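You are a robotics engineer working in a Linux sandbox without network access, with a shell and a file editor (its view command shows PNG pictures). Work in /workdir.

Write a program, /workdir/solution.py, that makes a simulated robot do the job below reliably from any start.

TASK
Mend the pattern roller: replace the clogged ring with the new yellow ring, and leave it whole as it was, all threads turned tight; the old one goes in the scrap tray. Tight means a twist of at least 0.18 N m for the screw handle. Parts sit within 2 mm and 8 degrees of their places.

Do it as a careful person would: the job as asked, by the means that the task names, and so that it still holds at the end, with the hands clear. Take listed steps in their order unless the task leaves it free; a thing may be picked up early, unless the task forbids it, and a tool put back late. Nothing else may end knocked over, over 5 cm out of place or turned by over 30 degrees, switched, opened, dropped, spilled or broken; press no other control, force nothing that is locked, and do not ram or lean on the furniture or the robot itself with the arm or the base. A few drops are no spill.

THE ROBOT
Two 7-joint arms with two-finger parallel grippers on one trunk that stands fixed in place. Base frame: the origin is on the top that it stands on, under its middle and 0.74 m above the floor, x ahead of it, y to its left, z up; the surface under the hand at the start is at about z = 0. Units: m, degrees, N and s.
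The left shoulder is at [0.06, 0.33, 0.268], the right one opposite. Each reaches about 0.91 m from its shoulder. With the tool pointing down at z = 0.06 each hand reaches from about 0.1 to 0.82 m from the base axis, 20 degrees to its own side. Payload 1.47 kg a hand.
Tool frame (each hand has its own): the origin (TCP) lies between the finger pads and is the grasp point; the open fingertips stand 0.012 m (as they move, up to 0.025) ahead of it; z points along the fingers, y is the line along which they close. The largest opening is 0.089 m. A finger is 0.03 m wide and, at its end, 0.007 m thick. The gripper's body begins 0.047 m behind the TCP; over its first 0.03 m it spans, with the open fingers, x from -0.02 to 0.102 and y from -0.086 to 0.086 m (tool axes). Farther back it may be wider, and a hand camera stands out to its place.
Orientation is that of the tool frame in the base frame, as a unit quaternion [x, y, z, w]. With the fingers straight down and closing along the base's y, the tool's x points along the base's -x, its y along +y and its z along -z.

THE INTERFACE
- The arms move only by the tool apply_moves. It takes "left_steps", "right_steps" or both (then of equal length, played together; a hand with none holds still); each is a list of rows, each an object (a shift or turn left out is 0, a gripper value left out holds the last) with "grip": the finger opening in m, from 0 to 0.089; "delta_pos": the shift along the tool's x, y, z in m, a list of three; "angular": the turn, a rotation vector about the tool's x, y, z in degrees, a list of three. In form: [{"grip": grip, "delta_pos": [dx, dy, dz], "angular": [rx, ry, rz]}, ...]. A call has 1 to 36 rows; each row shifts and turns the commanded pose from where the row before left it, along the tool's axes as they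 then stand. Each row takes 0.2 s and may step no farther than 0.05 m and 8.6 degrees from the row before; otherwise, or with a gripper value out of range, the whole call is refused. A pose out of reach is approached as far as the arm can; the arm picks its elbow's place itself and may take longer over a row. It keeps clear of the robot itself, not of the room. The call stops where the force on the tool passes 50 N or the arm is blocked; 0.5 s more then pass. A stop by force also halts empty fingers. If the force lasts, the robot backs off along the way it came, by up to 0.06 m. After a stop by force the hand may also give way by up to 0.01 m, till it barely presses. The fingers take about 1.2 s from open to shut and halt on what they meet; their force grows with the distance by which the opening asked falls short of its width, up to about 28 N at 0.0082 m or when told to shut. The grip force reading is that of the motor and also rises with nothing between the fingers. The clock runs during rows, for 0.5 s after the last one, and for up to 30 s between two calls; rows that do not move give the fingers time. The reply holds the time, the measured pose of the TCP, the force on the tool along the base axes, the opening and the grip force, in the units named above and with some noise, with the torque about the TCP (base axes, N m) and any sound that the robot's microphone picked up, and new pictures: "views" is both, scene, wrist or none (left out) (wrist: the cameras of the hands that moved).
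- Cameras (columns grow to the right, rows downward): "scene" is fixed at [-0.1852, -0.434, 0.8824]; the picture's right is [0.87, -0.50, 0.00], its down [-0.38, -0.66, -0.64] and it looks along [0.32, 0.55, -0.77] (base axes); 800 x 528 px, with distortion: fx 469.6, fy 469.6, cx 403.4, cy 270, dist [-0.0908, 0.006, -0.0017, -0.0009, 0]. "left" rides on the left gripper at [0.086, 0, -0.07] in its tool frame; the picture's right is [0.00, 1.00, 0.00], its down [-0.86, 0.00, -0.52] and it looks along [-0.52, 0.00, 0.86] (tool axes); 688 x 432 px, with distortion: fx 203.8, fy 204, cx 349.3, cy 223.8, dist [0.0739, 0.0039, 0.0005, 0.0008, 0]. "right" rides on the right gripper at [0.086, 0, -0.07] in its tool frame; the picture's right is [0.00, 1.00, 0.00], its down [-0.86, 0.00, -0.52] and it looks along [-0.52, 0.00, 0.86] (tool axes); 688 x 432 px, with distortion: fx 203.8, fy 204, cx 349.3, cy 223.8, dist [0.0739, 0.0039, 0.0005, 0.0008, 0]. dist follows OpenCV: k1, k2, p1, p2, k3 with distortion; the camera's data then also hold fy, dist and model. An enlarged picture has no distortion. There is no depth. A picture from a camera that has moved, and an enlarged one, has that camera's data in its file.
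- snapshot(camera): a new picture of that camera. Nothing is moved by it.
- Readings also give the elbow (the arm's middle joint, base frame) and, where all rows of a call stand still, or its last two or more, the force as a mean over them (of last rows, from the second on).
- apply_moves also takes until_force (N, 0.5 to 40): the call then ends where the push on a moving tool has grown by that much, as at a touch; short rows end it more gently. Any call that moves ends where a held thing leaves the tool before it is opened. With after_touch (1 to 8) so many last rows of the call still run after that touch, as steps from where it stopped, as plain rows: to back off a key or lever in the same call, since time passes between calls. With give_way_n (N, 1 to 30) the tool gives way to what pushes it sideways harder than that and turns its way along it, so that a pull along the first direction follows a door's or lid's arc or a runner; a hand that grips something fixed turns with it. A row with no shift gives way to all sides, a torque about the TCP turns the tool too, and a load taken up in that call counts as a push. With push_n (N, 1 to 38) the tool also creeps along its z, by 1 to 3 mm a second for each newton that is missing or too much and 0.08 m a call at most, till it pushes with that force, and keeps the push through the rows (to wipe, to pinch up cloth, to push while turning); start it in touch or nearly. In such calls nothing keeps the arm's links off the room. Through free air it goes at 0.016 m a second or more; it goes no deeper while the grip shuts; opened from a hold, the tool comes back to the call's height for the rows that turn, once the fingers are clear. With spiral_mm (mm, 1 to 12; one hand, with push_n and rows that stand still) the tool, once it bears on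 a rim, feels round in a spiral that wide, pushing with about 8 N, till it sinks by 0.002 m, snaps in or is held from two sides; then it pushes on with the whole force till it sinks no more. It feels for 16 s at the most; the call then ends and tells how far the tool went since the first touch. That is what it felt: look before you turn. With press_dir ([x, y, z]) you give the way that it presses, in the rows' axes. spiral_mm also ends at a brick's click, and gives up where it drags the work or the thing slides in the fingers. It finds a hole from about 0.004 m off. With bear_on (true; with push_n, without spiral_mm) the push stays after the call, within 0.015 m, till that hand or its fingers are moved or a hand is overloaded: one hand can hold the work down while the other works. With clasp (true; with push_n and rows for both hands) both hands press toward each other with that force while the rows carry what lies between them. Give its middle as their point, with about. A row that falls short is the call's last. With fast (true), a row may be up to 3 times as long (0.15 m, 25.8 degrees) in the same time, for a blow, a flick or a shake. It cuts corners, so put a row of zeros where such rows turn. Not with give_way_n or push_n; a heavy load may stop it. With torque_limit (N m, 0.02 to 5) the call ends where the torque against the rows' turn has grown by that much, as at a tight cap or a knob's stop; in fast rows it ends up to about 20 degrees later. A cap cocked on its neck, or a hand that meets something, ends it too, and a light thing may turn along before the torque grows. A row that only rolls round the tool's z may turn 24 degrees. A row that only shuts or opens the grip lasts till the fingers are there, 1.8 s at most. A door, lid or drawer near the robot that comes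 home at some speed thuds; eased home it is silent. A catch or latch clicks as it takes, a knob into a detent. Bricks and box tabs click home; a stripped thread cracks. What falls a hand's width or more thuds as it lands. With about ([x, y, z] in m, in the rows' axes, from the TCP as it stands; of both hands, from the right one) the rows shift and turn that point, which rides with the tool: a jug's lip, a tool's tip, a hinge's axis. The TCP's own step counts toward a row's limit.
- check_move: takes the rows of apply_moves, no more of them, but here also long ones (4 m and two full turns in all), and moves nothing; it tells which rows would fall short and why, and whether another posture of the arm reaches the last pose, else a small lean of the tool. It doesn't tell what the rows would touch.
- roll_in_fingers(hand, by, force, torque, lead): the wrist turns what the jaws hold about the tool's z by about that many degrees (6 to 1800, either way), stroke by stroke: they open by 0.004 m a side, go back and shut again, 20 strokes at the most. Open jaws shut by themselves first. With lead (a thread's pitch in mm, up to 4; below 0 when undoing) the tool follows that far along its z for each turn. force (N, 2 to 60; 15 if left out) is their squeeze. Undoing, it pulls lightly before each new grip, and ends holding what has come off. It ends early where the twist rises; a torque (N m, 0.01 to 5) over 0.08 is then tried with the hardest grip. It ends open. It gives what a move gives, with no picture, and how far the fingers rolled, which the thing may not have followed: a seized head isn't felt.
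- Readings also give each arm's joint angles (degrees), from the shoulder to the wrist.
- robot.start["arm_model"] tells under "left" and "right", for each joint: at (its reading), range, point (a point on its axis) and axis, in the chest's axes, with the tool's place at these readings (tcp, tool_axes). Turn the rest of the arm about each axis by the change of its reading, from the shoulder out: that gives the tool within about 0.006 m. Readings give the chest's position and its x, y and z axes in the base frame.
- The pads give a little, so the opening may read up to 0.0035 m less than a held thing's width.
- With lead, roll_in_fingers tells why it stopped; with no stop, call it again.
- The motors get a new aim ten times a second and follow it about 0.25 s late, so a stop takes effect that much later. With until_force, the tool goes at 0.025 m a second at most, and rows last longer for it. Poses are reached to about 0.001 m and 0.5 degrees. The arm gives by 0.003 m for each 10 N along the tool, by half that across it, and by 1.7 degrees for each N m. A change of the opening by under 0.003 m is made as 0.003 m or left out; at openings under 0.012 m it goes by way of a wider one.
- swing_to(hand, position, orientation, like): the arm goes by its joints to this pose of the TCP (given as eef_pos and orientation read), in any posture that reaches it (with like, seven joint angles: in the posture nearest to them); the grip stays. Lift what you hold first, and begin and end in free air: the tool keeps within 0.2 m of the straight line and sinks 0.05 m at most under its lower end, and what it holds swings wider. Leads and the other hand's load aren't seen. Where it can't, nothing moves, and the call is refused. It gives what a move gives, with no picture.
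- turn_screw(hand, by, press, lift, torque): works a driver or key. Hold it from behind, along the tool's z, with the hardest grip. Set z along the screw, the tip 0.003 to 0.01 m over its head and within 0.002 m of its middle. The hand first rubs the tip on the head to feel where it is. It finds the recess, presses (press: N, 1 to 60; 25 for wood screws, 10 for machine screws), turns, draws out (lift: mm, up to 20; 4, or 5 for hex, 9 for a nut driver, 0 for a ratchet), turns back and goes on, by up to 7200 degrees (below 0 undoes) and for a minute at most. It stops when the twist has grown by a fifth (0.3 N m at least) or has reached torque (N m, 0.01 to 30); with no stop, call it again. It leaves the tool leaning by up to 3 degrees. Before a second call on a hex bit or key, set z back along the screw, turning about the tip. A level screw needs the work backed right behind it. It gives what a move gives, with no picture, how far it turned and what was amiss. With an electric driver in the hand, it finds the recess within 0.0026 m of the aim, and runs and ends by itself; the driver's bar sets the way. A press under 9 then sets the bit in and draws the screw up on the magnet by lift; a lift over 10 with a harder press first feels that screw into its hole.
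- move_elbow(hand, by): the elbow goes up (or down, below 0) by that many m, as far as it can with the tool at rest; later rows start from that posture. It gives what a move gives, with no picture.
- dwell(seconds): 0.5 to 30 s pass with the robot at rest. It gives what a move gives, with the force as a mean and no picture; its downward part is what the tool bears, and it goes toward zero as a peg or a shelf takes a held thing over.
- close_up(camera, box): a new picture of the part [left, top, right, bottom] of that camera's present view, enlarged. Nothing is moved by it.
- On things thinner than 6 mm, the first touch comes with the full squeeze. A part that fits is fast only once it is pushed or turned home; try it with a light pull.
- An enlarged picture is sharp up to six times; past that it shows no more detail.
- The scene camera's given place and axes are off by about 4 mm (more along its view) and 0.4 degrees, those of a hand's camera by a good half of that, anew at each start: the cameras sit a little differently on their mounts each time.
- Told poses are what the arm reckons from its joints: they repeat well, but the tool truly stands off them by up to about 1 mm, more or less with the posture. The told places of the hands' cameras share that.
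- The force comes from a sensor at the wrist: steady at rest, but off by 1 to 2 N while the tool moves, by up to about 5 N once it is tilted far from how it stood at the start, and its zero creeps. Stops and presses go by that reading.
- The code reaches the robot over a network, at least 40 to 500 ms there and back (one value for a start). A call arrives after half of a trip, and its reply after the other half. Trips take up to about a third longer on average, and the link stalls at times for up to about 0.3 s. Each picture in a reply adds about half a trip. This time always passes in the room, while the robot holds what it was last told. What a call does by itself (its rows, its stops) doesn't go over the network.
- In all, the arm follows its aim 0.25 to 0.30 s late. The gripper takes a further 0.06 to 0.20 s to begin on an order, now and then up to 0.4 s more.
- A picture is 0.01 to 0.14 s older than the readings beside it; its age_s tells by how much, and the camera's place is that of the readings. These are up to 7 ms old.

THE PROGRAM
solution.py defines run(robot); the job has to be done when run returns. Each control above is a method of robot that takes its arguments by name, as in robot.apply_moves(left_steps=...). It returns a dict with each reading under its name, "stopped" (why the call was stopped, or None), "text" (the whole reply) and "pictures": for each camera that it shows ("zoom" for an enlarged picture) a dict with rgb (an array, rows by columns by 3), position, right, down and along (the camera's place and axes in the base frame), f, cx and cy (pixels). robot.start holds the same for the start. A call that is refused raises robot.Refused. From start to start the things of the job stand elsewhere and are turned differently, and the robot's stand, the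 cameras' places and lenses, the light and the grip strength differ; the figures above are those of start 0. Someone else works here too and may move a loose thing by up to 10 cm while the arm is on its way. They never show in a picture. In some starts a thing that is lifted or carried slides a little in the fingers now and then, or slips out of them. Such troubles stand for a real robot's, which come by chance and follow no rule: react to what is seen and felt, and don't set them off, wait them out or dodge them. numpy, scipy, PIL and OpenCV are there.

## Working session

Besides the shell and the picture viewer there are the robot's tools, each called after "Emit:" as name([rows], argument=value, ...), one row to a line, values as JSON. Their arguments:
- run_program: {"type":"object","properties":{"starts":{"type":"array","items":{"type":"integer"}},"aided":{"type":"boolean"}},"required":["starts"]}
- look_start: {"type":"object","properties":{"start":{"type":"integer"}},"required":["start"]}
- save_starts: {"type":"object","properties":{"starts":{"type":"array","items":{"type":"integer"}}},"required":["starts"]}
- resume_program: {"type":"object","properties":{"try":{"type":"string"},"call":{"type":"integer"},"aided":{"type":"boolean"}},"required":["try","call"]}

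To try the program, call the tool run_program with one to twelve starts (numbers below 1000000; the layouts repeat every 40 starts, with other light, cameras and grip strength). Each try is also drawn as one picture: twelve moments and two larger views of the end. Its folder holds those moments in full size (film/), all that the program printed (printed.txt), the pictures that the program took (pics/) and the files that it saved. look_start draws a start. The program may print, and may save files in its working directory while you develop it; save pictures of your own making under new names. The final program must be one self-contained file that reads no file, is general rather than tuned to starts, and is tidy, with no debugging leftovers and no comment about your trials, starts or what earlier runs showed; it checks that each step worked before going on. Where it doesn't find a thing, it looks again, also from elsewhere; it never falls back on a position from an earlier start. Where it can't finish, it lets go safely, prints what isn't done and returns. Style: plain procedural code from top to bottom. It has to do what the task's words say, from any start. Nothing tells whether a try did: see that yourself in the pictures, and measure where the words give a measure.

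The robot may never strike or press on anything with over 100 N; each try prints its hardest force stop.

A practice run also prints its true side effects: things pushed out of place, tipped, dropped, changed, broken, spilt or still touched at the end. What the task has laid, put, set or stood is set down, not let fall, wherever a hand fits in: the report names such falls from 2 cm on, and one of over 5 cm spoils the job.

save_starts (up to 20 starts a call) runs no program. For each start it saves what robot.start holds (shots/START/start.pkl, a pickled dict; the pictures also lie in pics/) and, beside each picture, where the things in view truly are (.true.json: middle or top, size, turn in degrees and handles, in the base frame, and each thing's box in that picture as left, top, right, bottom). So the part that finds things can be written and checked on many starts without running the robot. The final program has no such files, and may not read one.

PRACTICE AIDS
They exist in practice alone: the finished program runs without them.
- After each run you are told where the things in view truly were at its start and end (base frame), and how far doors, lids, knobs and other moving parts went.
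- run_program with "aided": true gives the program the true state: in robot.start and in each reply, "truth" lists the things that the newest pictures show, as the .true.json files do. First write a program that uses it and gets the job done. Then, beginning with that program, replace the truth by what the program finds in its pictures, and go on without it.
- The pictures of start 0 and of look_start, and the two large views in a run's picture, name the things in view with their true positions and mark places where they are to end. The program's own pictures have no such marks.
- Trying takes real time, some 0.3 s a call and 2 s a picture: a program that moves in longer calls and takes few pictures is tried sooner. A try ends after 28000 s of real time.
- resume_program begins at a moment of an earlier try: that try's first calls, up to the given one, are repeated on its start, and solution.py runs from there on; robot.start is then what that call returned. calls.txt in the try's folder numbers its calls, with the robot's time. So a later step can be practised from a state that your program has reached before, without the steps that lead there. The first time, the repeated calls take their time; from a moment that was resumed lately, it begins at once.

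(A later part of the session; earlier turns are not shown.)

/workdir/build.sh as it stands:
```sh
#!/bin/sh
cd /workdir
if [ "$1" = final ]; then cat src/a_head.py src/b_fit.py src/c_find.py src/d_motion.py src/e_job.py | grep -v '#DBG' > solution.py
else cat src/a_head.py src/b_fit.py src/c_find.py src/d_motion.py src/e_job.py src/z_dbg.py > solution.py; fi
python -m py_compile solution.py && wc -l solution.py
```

```bash
cd /workdir; ./build.sh final; cp solution.py final_d.py; python3 -m pyflakes solution.py 2>/dev/null; awk 'length>135' solution.py; grep -n "def touch_down" -A18 solution.py; grep -n "def overviews" -A22 solution.py;  grep -n "def swing(" -A18 solution.py; grep -n "#" solution.py | grep -v -- "-----" | cut -c1-170
```

```text
1456 solution.py
925:def touch_down(job, low, force):
926-    """Goes down to this pose or to a touch, with a raised elbow if the arm falls short; gives how far above it the hand is."""
927-    start = here(job)
928-    for _ in range(2):
929-        touched = move(job, [low], step=0.005, rest=1, until_force=force)
930-        if touched or miss(job, low)[0] < 0.004:
931-            break
932-        resync(job)
933-        move(job, [start], step=0.015)
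934-        call(job, 'move_elbow', hand=job['hand'], by=0.4)
935-        resync(job)
936-        settle(job, start)
937-    check_hold(job)
938-    return here(job)[2] - low[2]
939-
940-
941-def load_pose(job, foot, yaw):
942-    """The pose that brings the held part's foot to this place, with the part upright."""
943-    tilt = job['tilt'] + job['lean']
684:def overviews(job):
685-    """Pictures of the table from above: first from a row of places, then also from a second row."""
686-    views = []
687-    if route(job, np.array([0.165, 0, 0.33, 180 * job['side'], 0])) is None:
688-        use_hand(job, job['hand'])
689-    for x, tilt, sides in ((0.165, 0, (-0.12, -0.04, 0.04, 0.12)), (0.235, 20, (0.21, 0.08, -0.05, -0.18))):
690-        for y in sides:
691-            way = route(job, np.array([x, y * job['side'], 0.33, 180 * job['side'], tilt]))
692-            if way is not None:
693-                follow(job, way)
694-                views.append(glance(job))
695-        if len(views) > 1:
696-            job['tint'][job['hand']] = table_tint(views)
697-            for view in views:
698-                view['table'] = job['tint'][job['hand']]
699-            yield views
700-
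701-
702-def near(places, reach):
703-    """The cells of the grid within reach of any of these places."""
704-    return np.any([np.linalg.norm((GRID - place)[..., :2], axis=-1) < reach for place in places], axis=0)
705-
706-
617:def swing(job, goal):
618-    """Takes the arm by its joints to a posture, through free air: at once, else by short stages with some joints first."""
619-    orders = sorted(itertools.product((False, True), repeat=7), key=sum)
620-    for number, early in enumerate(orders[:1] + orders):
621-        start = reading(job, 'joint angles')
622-        via = np.where(early, goal, start)
623-        stages = joint_stages(start, via) + joint_stages(via, np.array(goal))
624-        if min(air_gap(job, stage) for stage in [start] + stages) < np.clip(air_gap(job, start) - 0.005, -0.05, 0):
625-            continue
626-        try:
627-            for stage in stages if number else [goal]:
628-                swing_once(job, stage)
629-            return
630-        except job['robot'].Refused:
631-            continue
632-    raise Trouble('the arm finds no free way to swing')
633-
634-
635-def park(job):
18:# The parts: form, colour, outer radius, height, width in the jaws, height of the foot on the spindle.
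28:# How a loose part rests: its roll about its own axis and that axis's lean. A fallen handle lies on a flat or on a chamfer.
33:THREAD_LENGTH = 0.007   # how far above its seat the loose handle rests
34:TIGHT = 0.31            # N m: the 0.18 asked for, with a margin for the sensor
35:PALM = 0.047            # from the TCP back to the gripper's body
36:CLEAR = 0.3             # the share of a form's edges that a picture must show
37:DEEP_TILT = 40          # keeps the palm off the spindle's tip at the lowest ring
39:WALL = 0.48             # how far ahead the hand may go
40:ROOMY = 0.002           # the gap that a grasp leaves between the generous outlines of the hand and the room
41:NARROW = -0.012         # how far these may overlap where nothing else is left; the hand then feels its way
45:# The part of the table that is searched, as a grid of points.
872:    face_on = name != 'handle' and abs(sight[0] / sight[2]) < 0.35     # a disc seen so does not show its lean
878:    # The picture is sure across the line of sight and unsure along it; a part slides down far sooner than sideways.
1107:        # Good only for moving the fallen handle: end to end, or across the shaft from the collar's side.
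```

Emit:
run_program(starts=[100,101,102,103,104,105,106,107,108,109,110,111])

```text
start 100: the program ran to its end; ended at 984 s after 508 calls; force stops 0; side effects: none; picture: runs/052_start100/film.png
truly, at the start (base frame, m): green ring middle [0.18, 0.09, 0.071], turned -90.0 degrees; yellow ring middle [0.293, 0.048, 0.009], turned 39.0 degrees; blue ring middle [0.18, 0.09, 0.125], turned -90.0 degrees; red ring middle [0.18, 0.09, 0.152], turned -90.0 degrees; screw handle middle [0.18, 0.09, 0.188], turned -90.0 degrees; clogged ring middle [0.18, 0.09, 0.098], turned -90.0 degrees; scrap top [0.196, -0.134, 0.004], turned 54.0 degrees; pattern roller leaflet middle [0.464, 0.079, 0.133], turned -96.0 degrees; roller spindle middle [0.18, 0.09, 0.091], turned -90.0 degrees; scrap tray middle [0.196, -0.134, 0.011], turned 54.0 degrees
truly, at the end (base frame, m): green ring middle [0.18, 0.09, 0.071], turned -92.0 degrees; yellow ring middle [0.18, 0.09, 0.098], turned 55.0 degrees; blue ring middle [0.18, 0.09, 0.125], turned -93.0 degrees; red ring middle [0.18, 0.089, 0.152], turned -94.0 degrees; screw handle middle [0.18, 0.09, 0.188], turned 6.0 degrees; clogged ring middle [0.191, -0.135, 0.013], turned -62.0 degrees; scrap top [0.196, -0.134, 0.004], turned 54.0 degrees; roller spindle middle [0.18, 0.09, 0.091], turned -93.0 degrees; pattern roller leaflet middle [0.464, 0.079, 0.133], turned -96.0 degrees; jumbo hangtag middle [0.175, 0.87, 0.017], turned -90.0 degrees; round tile middle [0.12, 0.72, 0.006], turned -90.0 degrees; oblong tile middle [0.2, 0.72, 0.006], turned -55.0 degrees; scrap tray middle [0.196, -0.134, 0.011], turned 54.0 degrees; square tile middle [0.12, 0.65, 0.006], turned -65.0 degrees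; arched tile middle [0.2, 0.65, 0.006], turned -110.0 degrees; oval tile middle [0.12, 0.58, 0.006], turned -120.0 degrees
The handle took 6.2 turns and a twist of 0.32 N m.
The roller is mended: the yellow ring is in, the handle is tight, the clogged ring is in the tray.

start 101: the program ran to its end; ended at 839 s after 500 calls; force stops 0; side effects: none; picture: runs/052_start101/film.png
truly, at the start (base frame, m): green ring middle [0.18, 0.09, 0.071], turned -90.0 degrees; yellow ring middle [0.06, 0.115, 0.009], turned 105.0 degrees; blue ring middle [0.18, 0.09, 0.125], turned -90.0 degrees; red ring middle [0.18, 0.09, 0.152], turned -90.0 degrees; screw handle middle [0.18, 0.09, 0.188], turned -90.0 degrees; clogged ring middle [0.18, 0.09, 0.098], turned -90.0 degrees; scrap top [0.202, -0.155, 0.004], turned 102.0 degrees; pattern roller leaflet middle [0.484, 0.089, 0.133], turned -94.0 degrees; roller spindle middle [0.18, 0.09, 0.091], turned -90.0 degrees
truly, at the end (base frame, m): green ring middle [0.18, 0.09, 0.071], turned -93.0 degrees; yellow ring middle [0.18, 0.09, 0.098], turned 123.0 degrees; blue ring middle [0.181, 0.09, 0.125], turned -93.0 degrees; red ring middle [0.18, 0.09, 0.152], turned -94.0 degrees; screw handle middle [0.18, 0.09, 0.188], turned 10.0 degrees; clogged ring middle [0.202, -0.154, 0.013], turned -63.0 degrees; scrap top [0.202, -0.155, 0.004], turned 102.0 degrees; roller spindle middle [0.18, 0.09, 0.091], turned -93.0 degrees; jumbo hangtag middle [0.175, 0.87, 0.017], turned -90.0 degrees; round tile middle [0.12, 0.72, 0.006], turned -90.0 degrees; oblong tile middle [0.2, 0.72, 0.006], turned -55.0 degrees; pattern roller leaflet middle [0.484, 0.089, 0.133], turned -94.0 degrees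; arched tile middle [0.2, 0.65, 0.006], turned -110.0 degrees; scrap tray middle [0.202, -0.155, 0.011], turned 102.0 degrees; triangular tile middle [0.202, 0.581, 0.006], turned -70.0 degrees
The handle took 6.1 turns and a twist of 0.32 N m.
The roller is mended: the yellow ring is in, the handle is tight, the clogged ring is in the tray.

start 102: the program ran to its end; ended at 850 s after 506 calls; force stops 0; side effects: none; picture: runs/052_start102/film.png
truly, at the start (base frame, m): green ring middle [0.13, 0.14, 0.071], turned -90.0 degrees; yellow ring middle [0.229, 0.0, 0.009], turned 173.0 degrees; blue ring middle [0.13, 0.14, 0.125], turned -90.0 degrees; red ring middle [0.13, 0.14, 0.152], turned -90.0 degrees; screw handle middle [0.13, 0.14, 0.188], turned -90.0 degrees; clogged ring middle [0.13, 0.14, 0.098], turned -90.0 degrees; scrap top [0.08, -0.16, 0.004], turned -90.0 degrees; pattern roller leaflet middle [0.451, 0.009, 0.133], turned -92.0 degrees; triangular tile middle [0.152, 0.631, 0.006], turned -70.0 degrees; arched tile middle [0.15, 0.7, 0.006], turned -110.0 degrees
truly, at the end (base frame, m): green ring middle [0.13, 0.14, 0.071], turned -93.0 degrees; yellow ring middle [0.129, 0.14, 0.098], turned 158.0 degrees; blue ring middle [0.13, 0.14, 0.125], turned -93.0 degrees; red ring middle [0.13, 0.14, 0.152], turned -94.0 degrees; screw handle middle [0.13, 0.14, 0.188], turned 8.0 degrees; clogged ring middle [0.076, -0.161, 0.013], turned -18.0 degrees; scrap top [0.08, -0.16, 0.004], turned -90.0 degrees; oblong tile middle [0.15, 0.77, 0.006], turned -55.0 degrees; pattern roller leaflet middle [0.451, 0.009, 0.133], turned -92.0 degrees; arched tile middle [0.15, 0.7, 0.006], turned -110.0 degrees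; jumbo hangtag middle [0.125, 0.92, 0.017], turned -90.0 degrees; square tile middle [0.07, 0.7, 0.006], turned -65.0 degrees; triangular tile middle [0.152, 0.631, 0.006], turned -70.0 degrees; oval tile middle [0.07, 0.63, 0.006], turned -120.0 degrees; scrap tray middle [0.08, -0.16, 0.011], turned -90.0 degrees; hangtag leaflet middle [0.439, 0.92, 0.133], turned -90.0 degrees
The handle took 6.2 turns and a twist of 0.34 N m.
The roller is mended: the yellow ring is in, the handle is tight, the clogged ring is in the tray.

start 103: the program ran to its end; ended at 812 s after 499 calls; force stops 0; side effects: none; picture: runs/052_start103/film.png
truly, at the start (base frame, m): green ring middle [0.08, 0.09, 0.071], turned -90.0 degrees; yellow ring middle [0.146, -0.015, 0.009], turned -26.0 degrees; blue ring middle [0.08, 0.09, 0.125], turned -90.0 degrees; red ring middle [0.08, 0.09, 0.152], turned -90.0 degrees; screw handle middle [0.08, 0.09, 0.188], turned -90.0 degrees; clogged ring middle [0.08, 0.09, 0.098], turned -90.0 degrees; scrap top [0.108, -0.145, 0.004], turned 40.0 degrees; pattern roller leaflet middle [0.312, 0.154, 0.133], turned -91.0 degrees; green page middle [0.12, -0.485, 0.018], turned -90.0 degrees
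truly, at the end (base frame, m): green ring middle [0.08, 0.09, 0.071], turned -93.0 degrees; yellow ring middle [0.08, 0.09, 0.098], turned -41.0 degrees; blue ring middle [0.08, 0.09, 0.125], turned -93.0 degrees; red ring middle [0.08, 0.091, 0.152], turned -94.0 degrees; screw handle middle [0.08, 0.09, 0.188], turned 5.0 degrees; clogged ring middle [0.109, -0.147, 0.013], turned -18.0 degrees; scrap top [0.108, -0.145, 0.004], turned 40.0 degrees; pattern roller leaflet middle [0.312, 0.154, 0.133], turned -91.0 degrees; jumbo hangtag middle [0.075, 0.87, 0.017], turned -90.0 degrees; hangtag leaflet middle [0.389, 0.87, 0.133], turned -90.0 degrees; round tile middle [0.02, 0.72, 0.006], turned -90.0 degrees; scrap tray middle [0.108, -0.145, 0.011], turned 40.0 degrees; square tile middle [0.02, 0.65, 0.006], turned -65.0 degrees
The handle took 6.2 turns and a twist of 0.33 N m.
The roller is mended: the yellow ring is in, the handle is tight, the clogged ring is in the tray.

start 104: the program ran to its end; ended at 797 s after 503 calls; force stops 0; side effects: none; picture: runs/052_start104/film.png
truly, at the start (base frame, m): green ring middle [0.13, 0.14, 0.071], turned -90.0 degrees; yellow ring middle [0.112, -0.041, 0.009], turned 164.0 degrees; spacer middle [0.13, 0.14, 0.111], turned -90.0 degrees; blue ring middle [0.13, 0.14, 0.125], turned -90.0 degrees; spacer middle [0.13, 0.14, 0.138], turned -90.0 degrees; red ring middle [0.13, 0.14, 0.152], turned -90.0 degrees; screw handle middle [0.13, 0.14, 0.188], turned -90.0 degrees; clogged ring middle [0.13, 0.14, 0.098], turned -90.0 degrees; scrap top [0.08, -0.16, 0.004], turned -90.0 degrees; pattern roller leaflet middle [0.414, 0.075, 0.133], turned -87.0 degrees; roller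 spindle middle [0.13, 0.14, 0.091], turned -90.0 degrees
truly, at the end (base frame, m): green ring middle [0.13, 0.14, 0.071], turned -93.0 degrees; yellow ring middle [0.129, 0.14, 0.098], turned 133.0 degrees; spacer middle [0.13, 0.14, 0.111], turned -93.0 degrees; blue ring middle [0.13, 0.14, 0.125], turned -94.0 degrees; spacer middle [0.13, 0.14, 0.138], turned -84.0 degrees; red ring middle [0.13, 0.14, 0.152], turned -95.0 degrees; screw handle middle [0.13, 0.14, 0.188], turned 7.0 degrees; clogged ring middle [0.079, -0.162, 0.013], turned -17.0 degrees; scrap top [0.08, -0.16, 0.004], turned -90.0 degrees; roller spindle middle [0.13, 0.14, 0.091], turned -93.0 degrees; pattern roller leaflet middle [0.414, 0.075, 0.133], turned -87.0 degrees; oblong tile middle [0.15, 0.77, 0.006], turned -55.0 degrees; round tile middle [0.07, 0.77, 0.006], turned -90.0 degrees; arched tile middle [0.15, 0.7, 0.006], turned -110.0 degrees; jumbo hangtag middle [0.125, 0.92, 0.017], turned -90.0 degrees; square tile middle [0.07, 0.7, 0.006], turned -65.0 degrees
The handle took 6.2 turns and a twist of 0.31 N m.
The roller is mended: the yellow ring is in, the handle is tight, the clogged ring is in the tray.

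start 105: the program ran to its end; ended at 832 s after 505 calls; force stops 0; side effects: none; picture: runs/052_start105/film.png
truly, at the start (base frame, m): green ring middle [0.18, 0.04, 0.071], turned -90.0 degrees; yellow ring middle [0.274, -0.081, 0.009], turned 13.0 degrees; blue ring middle [0.18, 0.04, 0.125], turned -90.0 degrees; red ring middle [0.18, 0.04, 0.152], turned -90.0 degrees; screw handle middle [0.18, 0.04, 0.188], turned -90.0 degrees; clogged ring middle [0.18, 0.04, 0.098], turned -90.0 degrees; scrap top [0.222, -0.193, 0.004], turned 17.0 degrees; pattern roller leaflet middle [0.49, 0.086, 0.133], turned -87.0 degrees; roller spindle middle [0.18, 0.04, 0.091], turned -90.0 degrees; scrap tray middle [0.222, -0.193, 0.011], turned 17.0 degrees
truly, at the end (base frame, m): green ring middle [0.18, 0.04, 0.071], turned -93.0 degrees; yellow ring middle [0.18, 0.039, 0.098], turned 14.0 degrees; blue ring middle [0.18, 0.04, 0.125], turned -94.0 degrees; red ring middle [0.179, 0.04, 0.152], turned -95.0 degrees; screw handle middle [0.18, 0.04, 0.188], turned 8.0 degrees; clogged ring middle [0.219, -0.193, 0.013], turned -63.0 degrees; scrap top [0.222, -0.193, 0.004], turned 17.0 degrees; jumbo hangtag middle [0.175, 0.82, 0.017], turned -90.0 degrees; pattern roller leaflet middle [0.49, 0.086, 0.133], turned -87.0 degrees; oblong tile middle [0.2, 0.67, 0.006], turned -55.0 degrees; square tile middle [0.12, 0.6, 0.006], turned -65.0 degrees; arched tile middle [0.2, 0.6, 0.006], turned -110.0 degrees
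The handle took 6.2 turns and a twist of 0.33 N m.
The roller is mended: the yellow ring is in, the handle is tight, the clogged ring is in the tray.

start 106: the program ran to its end; ended at 910 s after 502 calls; force stops 0; side effects: none; picture: runs/052_start106/film.png
truly, at the start (base frame, m): green ring middle [0.13, 0.14, 0.071], turned -90.0 degrees; yellow ring middle [0.22, -0.025, 0.009], turned 121.0 degrees; blue ring middle [0.13, 0.14, 0.125], turned -90.0 degrees; red ring middle [0.13, 0.14, 0.152], turned -90.0 degrees; screw handle middle [0.13, 0.14, 0.188], turned -90.0 degrees; clogged ring middle [0.13, 0.14, 0.098], turned -90.0 degrees; scrap top [0.08, -0.16, 0.004], turned -90.0 degrees; pattern roller leaflet middle [0.452, 0.138, 0.133], turned -86.0 degrees; roller spindle middle [0.13, 0.14, 0.091], turned -90.0 degrees; triangular tile middle [0.152, 0.631, 0.006], turned -70.0 degrees; arched tile middle [0.15, 0.7, 0.006], turned -110.0 degrees
truly, at the end (base frame, m): green ring middle [0.13, 0.14, 0.071], turned -93.0 degrees; yellow ring middle [0.13, 0.14, 0.098], turned 92.0 degrees; blue ring middle [0.13, 0.14, 0.125], turned -88.0 degrees; red ring middle [0.129, 0.14, 0.152], turned -94.0 degrees; screw handle middle [0.13, 0.14, 0.188], turned 13.0 degrees; clogged ring middle [0.071, -0.158, 0.013], turned -34.0 degrees; scrap top [0.08, -0.16, 0.004], turned -90.0 degrees; roller spindle middle [0.13, 0.14, 0.091], turned -93.0 degrees; pattern roller leaflet middle [0.452, 0.138, 0.133], turned -86.0 degrees; oblong tile middle [0.15, 0.77, 0.006], turned -55.0 degrees; round tile middle [0.07, 0.77, 0.006], turned -90.0 degrees; arched tile middle [0.15, 0.7, 0.006], turned -110.0 degrees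; jumbo hangtag middle [0.125, 0.92, 0.017], turned -90.0 degrees; square tile middle [0.07, 0.7, 0.006], turned -65.0 degrees; triangular tile middle [0.152, 0.631, 0.006], turned -70.0 degrees; oval tile middle [0.07, 0.63, 0.006], turned -120.0 degrees
The handle took 6.1 turns and a twist of 0.32 N m.
The roller is mended: the yellow ring is in, the handle is tight, the clogged ring is in the tray.

start 107: the program ran to its end; ended at 935 s after 583 calls; force stops 0; side effects: none; picture: runs/052_start107/film.png
truly, at the start (base frame, m): green ring middle [0.18, 0.09, 0.071], turned -90.0 degrees; spacer middle [0.18, 0.09, 0.084], turned -90.0 degrees; yellow ring middle [0.252, -0.029, 0.009], turned 5.0 degrees; spacer middle [0.18, 0.09, 0.111], turned -90.0 degrees; blue ring middle [0.18, 0.09, 0.125], turned -90.0 degrees; spacer middle [0.18, 0.09, 0.138], turned -90.0 degrees; red ring middle [0.18, 0.09, 0.152], turned -90.0 degrees; screw handle middle [0.18, 0.09, 0.188], turned -90.0 degrees; clogged ring middle [0.18, 0.09, 0.098], turned -90.0 degrees; scrap top [0.226, -0.163, 0.004], turned -88.0 degrees; pattern roller leaflet middle [0.448, 0.009, 0.133], turned -103.0 degrees; scrap tray middle [0.226, -0.163, 0.011], turned -88.0 degrees; roller spindle middle [0.18, 0.09, 0.091], turned -90.0 degrees
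truly, at the end (base frame, m): green ring middle [0.18, 0.09, 0.071], turned -92.0 degrees; spacer middle [0.18, 0.09, 0.084], turned -92.0 degrees; yellow ring middle [0.18, 0.089, 0.098], turned 22.0 degrees; spacer middle [0.18, 0.089, 0.111], turned -73.0 degrees; blue ring middle [0.179, 0.09, 0.125], turned -91.0 degrees; spacer middle [0.18, 0.089, 0.138], turned -91.0 degrees; red ring middle [0.18, 0.09, 0.152], turned -158.0 degrees; screw handle middle [0.18, 0.09, 0.188], turned 31.0 degrees; clogged ring middle [0.222, -0.165, 0.013], turned 149.0 degrees; scrap top [0.226, -0.163, 0.004], turned -88.0 degrees; pattern roller leaflet middle [0.448, 0.009, 0.133], turned -103.0 degrees; jumbo hangtag middle [0.175, 0.87, 0.017], turned -90.0 degrees; round tile middle [0.12, 0.72, 0.006], turned -90.0 degrees; oblong tile middle [0.2, 0.72, 0.006], turned -55.0 degrees; square tile middle [0.12, 0.65, 0.006], turned -65.0 degrees; arched tile middle [0.2, 0.65, 0.006], turned -110.0 degrees
The handle took 6.1 turns and a twist of 0.36 N m.
The roller is mended: the yellow ring is in, the handle is tight, the clogged ring is in the tray.

start 108: the program ran to its end; ended at 818 s after 510 calls; force stops 0; side effects: none; picture: runs/052_start108/film.png
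truly, at the start (base frame, m): green ring middle [0.13, 0.14, 0.071], turned -90.0 degrees; yellow ring middle [0.184, -0.003, 0.009], turned -113.0 degrees; blue ring middle [0.13, 0.14, 0.125], turned -90.0 degrees; red ring middle [0.13, 0.14, 0.152], turned -90.0 degrees; screw handle middle [0.13, 0.14, 0.188], turned -90.0 degrees; clogged ring middle [0.13, 0.14, 0.098], turned -90.0 degrees; scrap top [0.08, -0.16, 0.004], turned -90.0 degrees; pattern roller leaflet middle [0.435, 0.015, 0.133], turned -85.0 degrees
truly, at the end (base frame, m): green ring middle [0.13, 0.14, 0.071], turned -93.0 degrees; yellow ring middle [0.131, 0.14, 0.098], turned -52.0 degrees; blue ring middle [0.13, 0.14, 0.125], turned -95.0 degrees; red ring middle [0.13, 0.14, 0.152], turned -94.0 degrees; screw handle middle [0.13, 0.14, 0.188], turned 2.0 degrees; clogged ring middle [0.079, -0.163, 0.013], turned 26.0 degrees; scrap top [0.08, -0.16, 0.004], turned -90.0 degrees; pattern roller leaflet middle [0.435, 0.015, 0.133], turned -85.0 degrees; oblong tile middle [0.15, 0.77, 0.006], turned -55.0 degrees; round tile middle [0.07, 0.77, 0.006], turned -90.0 degrees; arched tile middle [0.15, 0.7, 0.006], turned -110.0 degrees; jumbo hangtag middle [0.125, 0.92, 0.017], turned -90.0 degrees; square tile middle [0.07, 0.7, 0.006], turned -65.0 degrees; triangular tile middle [0.152, 0.631, 0.006], turned -70.0 degrees; oval tile middle [0.07, 0.63, 0.006], turned -120.0 degrees; scrap tray middle [0.08, -0.16, 0.011], turned -90.0 degrees
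The handle took 6.2 turns and a twist of 0.32 N m.
The roller is mended: the yellow ring is in, the handle is tight, the clogged ring is in the tray.

start 109: the program ran to its end; ended at 864 s after 502 calls; force stops 0; side effects: none; picture: runs/052_start109/film.png
truly, at the start (base frame, m): green ring middle [0.13, 0.04, 0.071], turned -90.0 degrees; yellow ring middle [0.233, -0.01, 0.009], turned -53.0 degrees; blue ring middle [0.13, 0.04, 0.125], turned -90.0 degrees; red ring middle [0.13, 0.04, 0.152], turned -90.0 degrees; screw handle middle [0.13, 0.04, 0.188], turned -90.0 degrees; clogged ring middle [0.13, 0.04, 0.098], turned -90.0 degrees; scrap top [0.153, -0.172, 0.004], turned 46.0 degrees; pattern roller leaflet middle [0.405, 0.11, 0.133], turned -85.0 degrees; scrap tray middle [0.153, -0.172, 0.011], turned 46.0 degrees
truly, at the end (base frame, m): green ring middle [0.13, 0.04, 0.071], turned -93.0 degrees; yellow ring middle [0.13, 0.04, 0.098], turned -54.0 degrees; blue ring middle [0.13, 0.04, 0.125], turned -93.0 degrees; red ring middle [0.13, 0.041, 0.152], turned -94.0 degrees; screw handle middle [0.13, 0.04, 0.188], turned 7.0 degrees; clogged ring middle [0.147, -0.173, 0.013], turned -32.0 degrees; scrap top [0.153, -0.172, 0.004], turned 46.0 degrees; pattern roller leaflet middle [0.405, 0.11, 0.133], turned -85.0 degrees; jumbo hangtag middle [0.125, 0.82, 0.017], turned -90.0 degrees; oblong tile middle [0.15, 0.67, 0.006], turned -55.0 degrees; round tile middle [0.07, 0.67, 0.006], turned -90.0 degrees; hangtag leaflet middle [0.439, 0.82, 0.133], turned -90.0 degrees; arched tile middle [0.15, 0.6, 0.006], turned -110.0 degrees; scrap tray middle [0.153, -0.172, 0.011], turned 46.0 degrees
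The handle took 6.2 turns and a twist of 0.33 N m.
The roller is mended: the yellow ring is in, the handle is tight, the clogged ring is in the tray.

start 110: the program ran to its end; ended at 497 s after 381 calls; force stops 0; side effects: none; picture: runs/052_start110/film.png
truly, at the start (base frame, m): green ring middle [0.18, 0.04, 0.071], turned -90.0 degrees; yellow ring middle [0.226, 0.138, 0.009], turned -154.0 degrees; blue ring middle [0.18, 0.04, 0.125], turned -90.0 degrees; red ring middle [0.18, 0.04, 0.152], turned -90.0 degrees; screw handle middle [0.18, 0.04, 0.188], turned -90.0 degrees; clogged ring middle [0.18, 0.04, 0.098], turned -90.0 degrees; scrap top [0.217, -0.123, 0.004], turned 39.0 degrees; pattern roller leaflet middle [0.446, -0.018, 0.133], turned -100.0 degrees; scrap tray middle [0.217, -0.123, 0.011], turned 39.0 degrees; roller spindle middle [0.18, 0.04, 0.091], turned -90.0 degrees
truly, at the end (base frame, m): green ring middle [0.18, 0.04, 0.071], turned -89.0 degrees; spacer middle [0.18, 0.04, 0.085], turned -89.0 degrees; yellow ring middle [0.226, 0.138, 0.009], turned -154.0 degrees; spacer middle [0.199, 0.217, 0.005], turned -119.0 degrees; blue ring middle [0.318, 0.178, 0.009], turned -89.0 degrees; spacer middle [0.136, 0.161, 0.005], turned -89.0 degrees; red ring middle [0.28, -0.007, 0.009], turned -119.0 degrees; screw handle middle [0.295, 0.073, 0.027], turned 60.0 degrees; clogged ring middle [0.217, -0.124, 0.013], turned -94.0 degrees; scrap top [0.217, -0.123, 0.004], turned 39.0 degrees; scrap tray middle [0.217, -0.123, 0.011], turned 39.0 degrees; roller spindle middle [0.18, 0.04, 0.091], turned -90.0 degrees; pattern roller leaflet middle [0.446, -0.018, 0.133], turned -100.0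 degrees; jumbo hangtag middle [0.175, 0.82, 0.017], turned -90.0 degrees; round tile middle [0.12, 0.67, 0.006], turned -90.0 degrees; green page middle [0.22, -0.535, 0.018], turned -90.0 degrees
Looking again: the arm finds no free way to swing
Looking again: the arm finds no free way to swing
Looking again: the arm finds no free way to swing
Looking again: the arm finds no free way to swing
Looking again: the arm finds no free way to swing
Looking again: the arm finds no free way to swing
Looking again: the arm finds no free way to swing
Looking again: the arm finds no free way to swing
Looking again: the arm finds no free way to swing
Stopped: the yellow ring could not be brought to the spindle
Not done: yellow ring to the spindle
Not done: lower spacer to the spindle
Not done: blue ring to the spindle
Not done: upper spacer to the spindle
Not done: red ring to the spindle
Not done: handle to the spindle

start 111: the program ran to its end; ended at 921 s after 530 calls; force stops 0; side effects: none; picture: runs/052_start111/film.png
truly, at the start (base frame, m): green ring middle [0.18, 0.09, 0.071], turned -90.0 degrees; yellow ring middle [0.23, -0.036, 0.009], turned 21.0 degrees; blue ring middle [0.18, 0.09, 0.125], turned -90.0 degrees; spacer middle [0.18, 0.09, 0.138], turned -90.0 degrees; red ring middle [0.18, 0.09, 0.152], turned -90.0 degrees; screw handle middle [0.18, 0.09, 0.188], turned -90.0 degrees; clogged ring middle [0.18, 0.09, 0.098], turned -90.0 degrees; scrap top [0.24, -0.157, 0.004], turned 145.0 degrees; pattern roller leaflet middle [0.463, 0.192, 0.133], turned -104.0 degrees; roller spindle middle [0.18, 0.09, 0.091], turned -90.0 degrees; scrap tray middle [0.24, -0.157, 0.011], turned 145.0 degrees
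truly, at the end (base frame, m): green ring middle [0.18, 0.09, 0.071], turned -93.0 degrees; yellow ring middle [0.18, 0.09, 0.098], turned 18.0 degrees; blue ring middle [0.179, 0.09, 0.125], turned -88.0 degrees; spacer middle [0.18, 0.09, 0.138], turned -92.0 degrees; red ring middle [0.18, 0.09, 0.152], turned -89.0 degrees; screw handle middle [0.18, 0.09, 0.188], turned 3.0 degrees; clogged ring middle [0.236, -0.154, 0.013], turned -63.0 degrees; scrap top [0.24, -0.157, 0.004], turned 145.0 degrees; roller spindle middle [0.18, 0.09, 0.091], turned -93.0 degrees; pattern roller leaflet middle [0.463, 0.192, 0.133], turned -104.0 degrees; jumbo hangtag middle [0.175, 0.87, 0.017], turned -90.0 degrees; round tile middle [0.12, 0.72, 0.006], turned -90.0 degrees; oblong tile middle [0.2, 0.72, 0.006], turned -55.0 degrees; square tile middle [0.12, 0.65, 0.006], turned -65.0 degrees; arched tile middle [0.2, 0.65, 0.006], turned -110.0 degrees; scrap tray middle [0.24, -0.157, 0.011], turned 145.0 degrees
Looking again: the fingers did not close on the yellow ring
The handle took 6.2 turns and a twist of 0.37 N m.
The roller is mended: the yellow ring is in, the handle is tight, the clogged ring is in the tray.
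```

```bash
cd /workdir && cat runs/052_start110/printed.txt | tail -30 && tail -40 runs/052_start110/calls.txt | cut -c1-220
```

```text
Looking again: the arm finds no free way to swing
Looking again: the arm finds no free way to swing
Looking again: the arm finds no free way to swing
Looking again: the arm finds no free way to swing
Looking again: the arm finds no free way to swing
Looking again: the arm finds no free way to swing
Looking again: the arm finds no free way to swing
Looking again: the arm finds no free way to swing
Looking again: the arm finds no free way to swing
Stopped: the yellow ring could not be brought to the spindle
Not done: yellow ring to the spindle
Not done: lower spacer to the spindle
Not done: blue ring to the spindle
Not done: upper spacer to the spindle
Not done: red ring to the spindle
Not done: handle to the spindle
342 466.5 s apply_moves
343 467.4 s apply_moves
344 467.7 s check_move
345 467.9 s check_move
346 468.1 s check_move
347 469.0 s apply_moves
348 470.7 s apply_moves
349 471.6 s apply_moves
350 471.9 s check_move
351 472.8 s apply_moves
352 474.5 s apply_moves
353 475.5 s apply_moves
354 475.7 s check_move
355 475.9 s check_move
356 476.1 s check_move
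357 477.0 s apply_moves
358 478.7 s apply_moves
359 479.7 s apply_moves
360 479.9 s check_move
361 480.1 s check_move
362 480.3 s check_move
363 481.2 s apply_moves
364 482.9 s apply_moves
365 483.8 s apply_moves
366 484.1 s check_move
367 485.0 s apply_moves
368 486.7 s apply_moves
369 487.7 s apply_moves
370 487.9 s check_move
371 488.1 s check_move
372 488.4 s check_move
373 489.3 s apply_moves
374 491.0 s apply_moves
375 492.0 s apply_moves
376 492.2 s check_move
377 492.4 s check_move
378 492.6 s check_move
379 493.6 s apply_moves
380 495.7 s apply_moves
381 496.6 s apply_moves
```

```bash
cd /workdir && cat src/d_motion.py
```

```text
# ---------------------------------------------------------------- moving a hand

def call(job, control, **arguments):
    """Uses one of the robot's controls and keeps its readings."""
    reply = getattr(job['robot'], control)(**arguments)
    job['read'].update(reply)
    return reply


def reading(job, name):
    return np.array(job['read'][job['hand'] + '_' + name])


def tool(job):
    """The measured TCP and the tool's axes."""
    return reading(job, 'eef_pos'), Rotation.from_quat(reading(job, 'orientation')).as_matrix()


def here(job):
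    return job['pose'][job['hand']].copy()


def raised(pose, by):
    return pose + [0, 0, by, 0, 0]


def resync(job):
    """Takes the measured pose as the one that the next rows start from."""
    position, axes = job['aim'][job['hand']] = tool(job)
    yaw = here(job)[3]
    yaw += (np.degrees(np.arctan2(axes[1, 1], axes[0, 1])) + 90 - yaw + 180) % 360 - 180
    job['pose'][job['hand']] = np.array([*position, yaw, np.degrees(np.arctan2(axes[2, 0], -axes[2, 2]))])


def between(start, way, step, turn):
    """The way's poses, filled in so that none is over step or turn from the last."""
    poses = []
    for goal in way:
        change = goal - start
        count = int(max(1, np.ceil(np.linalg.norm(change[:3]) / step), np.ceil(np.linalg.norm(change[3:]) / turn)))
        poses += [start + change * (i + 1) / count for i in range(count)]
        start = goal
    return poses


def rows_through(job, poses):
    position, axes = job['aim'][job['hand']]
    rows = []
    for pose in poses:
        new = attitude(*pose[3:])
        rows.append({'delta_pos': (axes.T @ (pose[:3] - position)).tolist(),
                     'angular': Rotation.from_matrix(axes.T @ new).as_rotvec(degrees=True).tolist()})
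        position, axes = pose[:3], new
    return rows


def straighten(job):
    """Turns a hand that was left lying over to one side back to its yaw and tilt. Gives why it stopped early, or None."""
    (position, axes), level = job['aim'][job['hand']], attitude(*here(job)[3:])
    turn = Rotation.from_matrix(axes.T @ level).as_rotvec(degrees=True)
    if np.linalg.norm(turn) < 3:
        return None
    count = int(np.ceil(np.linalg.norm(turn) / 6))
    dbg(job, 'straighten', turn)  #DBG
    rows = [{'angular': (turn / count).tolist()}] * count
    stopped = call(job, 'apply_moves', **{job['hand'] + '_steps': rows}, until_force=10)['stopped']
    job['aim'][job['hand']] = position, level
    return stopped


def move(job, way, step=0.035, turn=7.5, rest=0, **options):
    """Goes through the way's poses, then rests so many rows. Gives why it stopped early, or None."""
    if straighten(job):
        resync(job)
        return 'the hand cannot be set straight'
    poses = between(here(job), way, step, turn) + [way[-1]] * rest
    level = max(abs(pose[4]) for pose in poses) > 65
    count = 4 if level and len(poses) > 12 else 36
    for first in range(0, len(poses), count):
        batch, elbow = poses[first:first + count], reading(job, 'elbow')[2]
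        reply = call(job, 'apply_moves', **{job['hand'] + '_steps': rows_through(job, batch)}, **options)
        if level and reading(job, 'elbow')[2] < min(LOWEST_ELBOW, elbow - 0.01):
            resync(job)
            return 'the elbow sinks toward the table'
        if reply['stopped']:
            resync(job)
            return reply['stopped']
        job['pose'][job['hand']] = np.array(batch[-1], float)
        job['aim'][job['hand']] = batch[-1][:3].copy(), attitude(*batch[-1][3:])
    return None


def miss(job, pose):
    """How far the tool stands from a pose: metres and degrees."""
    position, axes = tool(job)
    return np.linalg.norm(position - pose[:3]), np.degrees(Rotation.from_matrix(axes.T @ attitude(*pose[3:])).magnitude())


def settle(job, pose):
    """Brings the tool, in free air and already near, exactly to a pose."""
    move(job, [pose], step=0.015, rest=2)
    for _ in range(3):
        distance, angle = miss(job, pose)
        if distance < 0.0004 and angle < 0.35:
            return
        resync(job)
        move(job, [pose], step=0.015, turn=4, rest=2)


def set_jaws(job, opening):
    """Gives the width at which the fingers come to rest."""
    call(job, 'apply_moves', **{job['hand'] + '_steps': [{'grip': opening}, {}, {}]})
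    return float(reading(job, 'width'))


def rest_load(job):
    """The force and torque on the tool at rest."""
    move(job, [here(job)], rest=2)
    return reading(job, 'mean force'), reading(job, 'ft_torque')


def fingertip(opening):
    """How far the fingertips stand ahead of the TCP: they swing on 55 mm links."""
    return np.sqrt(0.055 ** 2 - (opening / 2 - 0.0089) ** 2) - 0.0299


def grasp_pose(name, foot, yaw, tilt):
    """The pose at which the fingers hold an upright part; tilted ones hold it near their lowest corner."""
    part = PARTS[name]
    above_foot = {'handle': 0.017, 'ring': 0.003, 'spacer': 0.0018}[part['form']]
    c, s = np.cos(np.radians(tilt)), np.sin(np.radians(tilt))
    ahead = fingertip(part['width'])
    back = ahead * s - np.sign(tilt) * (0.015 * c - 0.0003 * (50 - abs(tilt)))
    return np.array([*(foot - back * bearing(yaw) + (above_foot + ahead * c + 0.015 * abs(s)) * UP), yaw, tilt])


# ---------------------------------------------------------------- keeping clear of the room

def hand_balls(opening):
    """The hand and wrist as balls (x, y, z, radius) in the tool frame."""
    half, ahead = opening / 2, fingertip(opening)
    balls = [(0.086, 0, -0.074, 0.026), (0.06, 0, -0.115, 0.018), (0, 0, -0.12, 0.048), (0, 0, -0.17, 0.048),
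             (0, 0, -0.25, 0.115)]
    for side in (-1, 1):
        balls += [(x, side * (half + 0.004), ahead - z, 0.004) for x in (-0.011, 0, 0.011) for z in (0.004, 0.012, 0.02)]
        balls += [(x, side * (half + 0.007), ahead - z, 0.008) for x in (-0.008, 0.008) for z in (0.028, 0.04)]
        balls += [(0, side * (half + 0.022), ahead - 0.06, 0.02), (0, side * (half / 2 + 0.032), -0.068, 0.024),
                  (0.008, side * 0.02, -0.08, 0.035)]
    return np.array(balls)


def placed(balls, poses):
    """The balls' middles in the base frame, for each pose."""
    return np.array([pose[:3] + balls[:, :3] @ attitude(*pose[3:]).T for pose in poses])


def box_gap(points, box):
    """Distance from a block (x, y, yaw, half length, half width, height) that stands on the table."""
    x, y, yaw, half_length, half_width, height = box
    local = (points - [x, y, 0]) @ turned(UP, yaw)
    out = np.stack([abs(local[..., 0]) - half_length, abs(local[..., 1]) - half_width, local[..., 2] - height], -1)
    return np.linalg.norm(np.maximum(out, 0), axis=-1) + np.minimum(out.max(-1), 0)


def post_gap(points, foot, radius, height):
    """Distance from an upright cylinder."""
    out = np.stack([np.linalg.norm(points[..., :2] - foot[:2], axis=-1) - radius, points[..., 2] - height], -1)
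    return np.linalg.norm(np.maximum(out, 0), axis=-1) + np.minimum(out.max(-1), 0)


def bulk(job, name):
    """The radius and height of the room that a loose part takes up."""
    radius, height = PARTS[name]['radius'] + 0.001, PARTS[name]['height']
    return (radius, height) if job['posture'][name] == UPRIGHT else (np.hypot(radius, height / 2), 2 * radius)


def room_gap(job, points, ignore=()):
    """Each point's distance from the nearest thing that stands on the table."""
    gaps = [WALL - points[..., 0], box_gap(points, (-0.02, 0, 0, 0.08, 0.035, 0.125)),
            post_gap(points, np.zeros(3), 0.048, 0.06)]
    gaps += [post_gap(points, np.array([0.06, y]), 0.065, 0.16) for y in (-0.33, 0.33)]
    for x, y, yaw, half_width in job['leaflets']:
        slope = (points - [x, y, 0]) @ (np.sin(LEAFLET_LEAN) * UP - np.cos(LEAFLET_LEAN) * bearing(yaw))
        middle = np.array([x, y, 0]) + 0.1 * bearing(yaw)
        gaps.append(np.maximum(slope, box_gap(points, (*middle[:2], yaw, 0.1, half_width, 0.267))) - 0.006)
    if job['tray'] is not None and 'tray' not in ignore:
        gaps.append(box_gap(points, (*job['tray'], 0.062, 0.052, 0.023)))
    if job['axis'] is not None and 'roller' not in ignore:
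        top = max([SPINDLE_TOP] + [PARTS[name]['seat'] + PARTS[name]['height'] + 0.007 for name in job['stack']])
        gaps += [post_gap(points, job['axis'], 0.025, top), box_gap(points, (*job['axis'][:2], 0, 0.041, 0.056, 0.009)),
                 box_gap(points, (*job['axis'][:2], 0, 0.034, 0.034, 0.045))]
    for name, foot in job['loose'].items():
        if name not in ignore:
            gaps.append(post_gap(points, foot, *bulk(job, name)))
    return np.min(gaps, axis=0)


def clearance(job, poses, opening, ignore=(), load=None):
    """The least gap between the room and the hand, with its load (name, foot in the tool frame)."""
    balls = hand_balls(opening)
    if load is not None:
        part = PARTS[load[0]]
        upward = attitude(*poses[-1][3:])[2]
        forward = np.cross([0, 1, 0], upward)
        rim = circle(part['radius'] - 0.003, 0.003, 10)[:, :3] @ np.array([forward, [0, 1, 0], upward]) + load[1]
        balls = np.vstack([balls, np.column_stack([rim, np.full(len(rim), 0.003)])])
    return (room_gap(job, placed(balls, poses), ignore) - balls[:, 3]).min()


def in_reach(job, way):
    rows = rows_through(job, between(here(job), way, 0.12, 30))
    return 'every row is in reach' in job['robot'].check_move(**{job['hand'] + '_steps': rows})['text']


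def route(job, goal, then=(), ignore=()):
    """A low and clear way to a pose, from which the arm can go on through then; None if there is none."""
    start, opening = here(job), float(reading(job, 'width'))
    tries = 0
    for height in sorted({max(start[2], goal[2], z) for z in (0.11, 0.17, 0.23, 0.28, 0.33)}):
        leave, arrive = raised(start, height - start[2]), raised(goal, height - goal[2])
        hub = np.array([0.21, -0.03 * job['side'], *(leave[2:] + arrive[2:]) / 2])
        for across in ([arrive], [hub, arrive]):
            if clearance(job, between(leave, [leave] + across, 0.012, 6), opening, ignore, job['held']) < 0.008:
                continue
            if in_reach(job, [leave, *across, goal, *then]):
                return [leave, *across, goal]
            tries += 1
            if tries == 3:
                return None
    return None


def check_hold(job):
    """Raises Trouble if the part that should be in the fingers is gone."""
    if job['held'] is None:
        return
    name = job['held'][0]
    if float(reading(job, 'width')) < 0.6 * min(PARTS[name]['width'], PARTS[name]['height']):
        job['held'] = None
        raise Trouble('the ' + name + ' slipped out of the fingers')


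def follow(job, way, **options):
    """Takes a planned way, and checks that the hand got to its end."""
    stopped = move(job, way, rest=2, **options)
    check_hold(job)
    distance, angle = miss(job, way[-1])
    if stopped or distance > 0.006 or angle > 2.5:
        resync(job)
        raise Trouble('the arm did not get through (' + str(stopped) + ')')


def joint_pose(job, angles):
    """The TCP and the tool's axes at these joint angles."""
    arm = job['robot'].start['arm_model'][job['hand']]
    position, axes = np.array(arm['tcp']), np.array(arm['tool_axes']).T
    for axis, point, change in reversed(list(zip(arm['axis'], arm['point'], np.subtract(angles, arm['at'])))):
        position, axes = point + turned(axis, change) @ (position - point), turned(axis, change) @ axes
    return position + job['read']['chest position'], axes


def air_gap(job, angles):
    """How far the hand, at these joint angles, is over the tallest things and off the wall and the mast."""
    (position, axes), balls = joint_pose(job, angles), hand_balls(0.089)
    x, y, z = (position + balls[:, :3] @ axes.T).T
    return (np.min([z - 0.29, WALL - x, np.hypot(x + 0.06, y) - 0.06], axis=0) - balls[:, 3]).min()


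def joint_stages(start, goal):
    return list(np.linspace(start, goal, int(np.ceil(abs(goal - start).max() / 15)) + 1)[1:])


def swing_once(job, angles):
    position, axes = joint_pose(job, angles)
    stopped = call(job, 'swing_to', hand=job['hand'], position=position.tolist(),
                   orientation=Rotation.from_matrix(axes).as_quat().tolist(), like=list(map(float, angles)))['stopped']
    resync(job)
    if stopped:
        raise Trouble('the arm was stopped in its swing (' + stopped + ')')


def swing(job, goal):
    """Takes the arm by its joints to a posture, through free air: at once, else by short stages with some joints first."""
    orders = sorted(itertools.product((False, True), repeat=7), key=sum)
    for number, early in enumerate(orders[:1] + orders):
        start = reading(job, 'joint angles')
        via = np.where(early, goal, start)
        stages = joint_stages(start, via) + joint_stages(via, np.array(goal))
        if min(air_gap(job, stage) for stage in [start] + stages) < np.clip(air_gap(job, start) - 0.005, -0.05, 0):
            continue
        if number: dbg(job, 'staged swing', number, early, start)  #DBG
        try:
            for stage in stages if number else [goal]:
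                swing_once(job, stage)
            return
        except job['robot'].Refused:
            continue
    raise Trouble('the arm finds no free way to swing')


def park(job):
    """Takes the arm out to its own side, with its shoulder's bulge turned away from the work."""
    start, side = here(job), job['side']
    way = [np.array([*xy, 0.42, yaw * side, 0]) for xy, yaw in (
        (start[:2], start[3] * side), ((0.36, min(start[1] * side, -0.25) * side), 150), ((0.2, -0.66 * side), 100))]
    move(job, way if in_reach(job, way) else [raised(start, 0.42 - start[2])])
    swing(job, [-160, 0, 80, 90, 0, 90, -100])
    job['parked'].add(job['hand'])


def use_hand(job, hand):
    """Parks both arms, then brings this one over the table, always in the same posture."""
    for job['hand'], job['side'] in sorted(SIDES.items(), key=lambda arm: arm[0] == hand):
        if job['hand'] not in job['parked']:
            park(job)
    swing(job, [-60, -20, -10, 105, 0, 95, -150])
    job['parked'].remove(hand)
    side = job['side']
    follow(job, [np.array([0.36, -0.33 * side, 0.42, 150 * side, 0]), np.array([0.3, -0.1 * side, 0.38, 180 * side, 0])])
```

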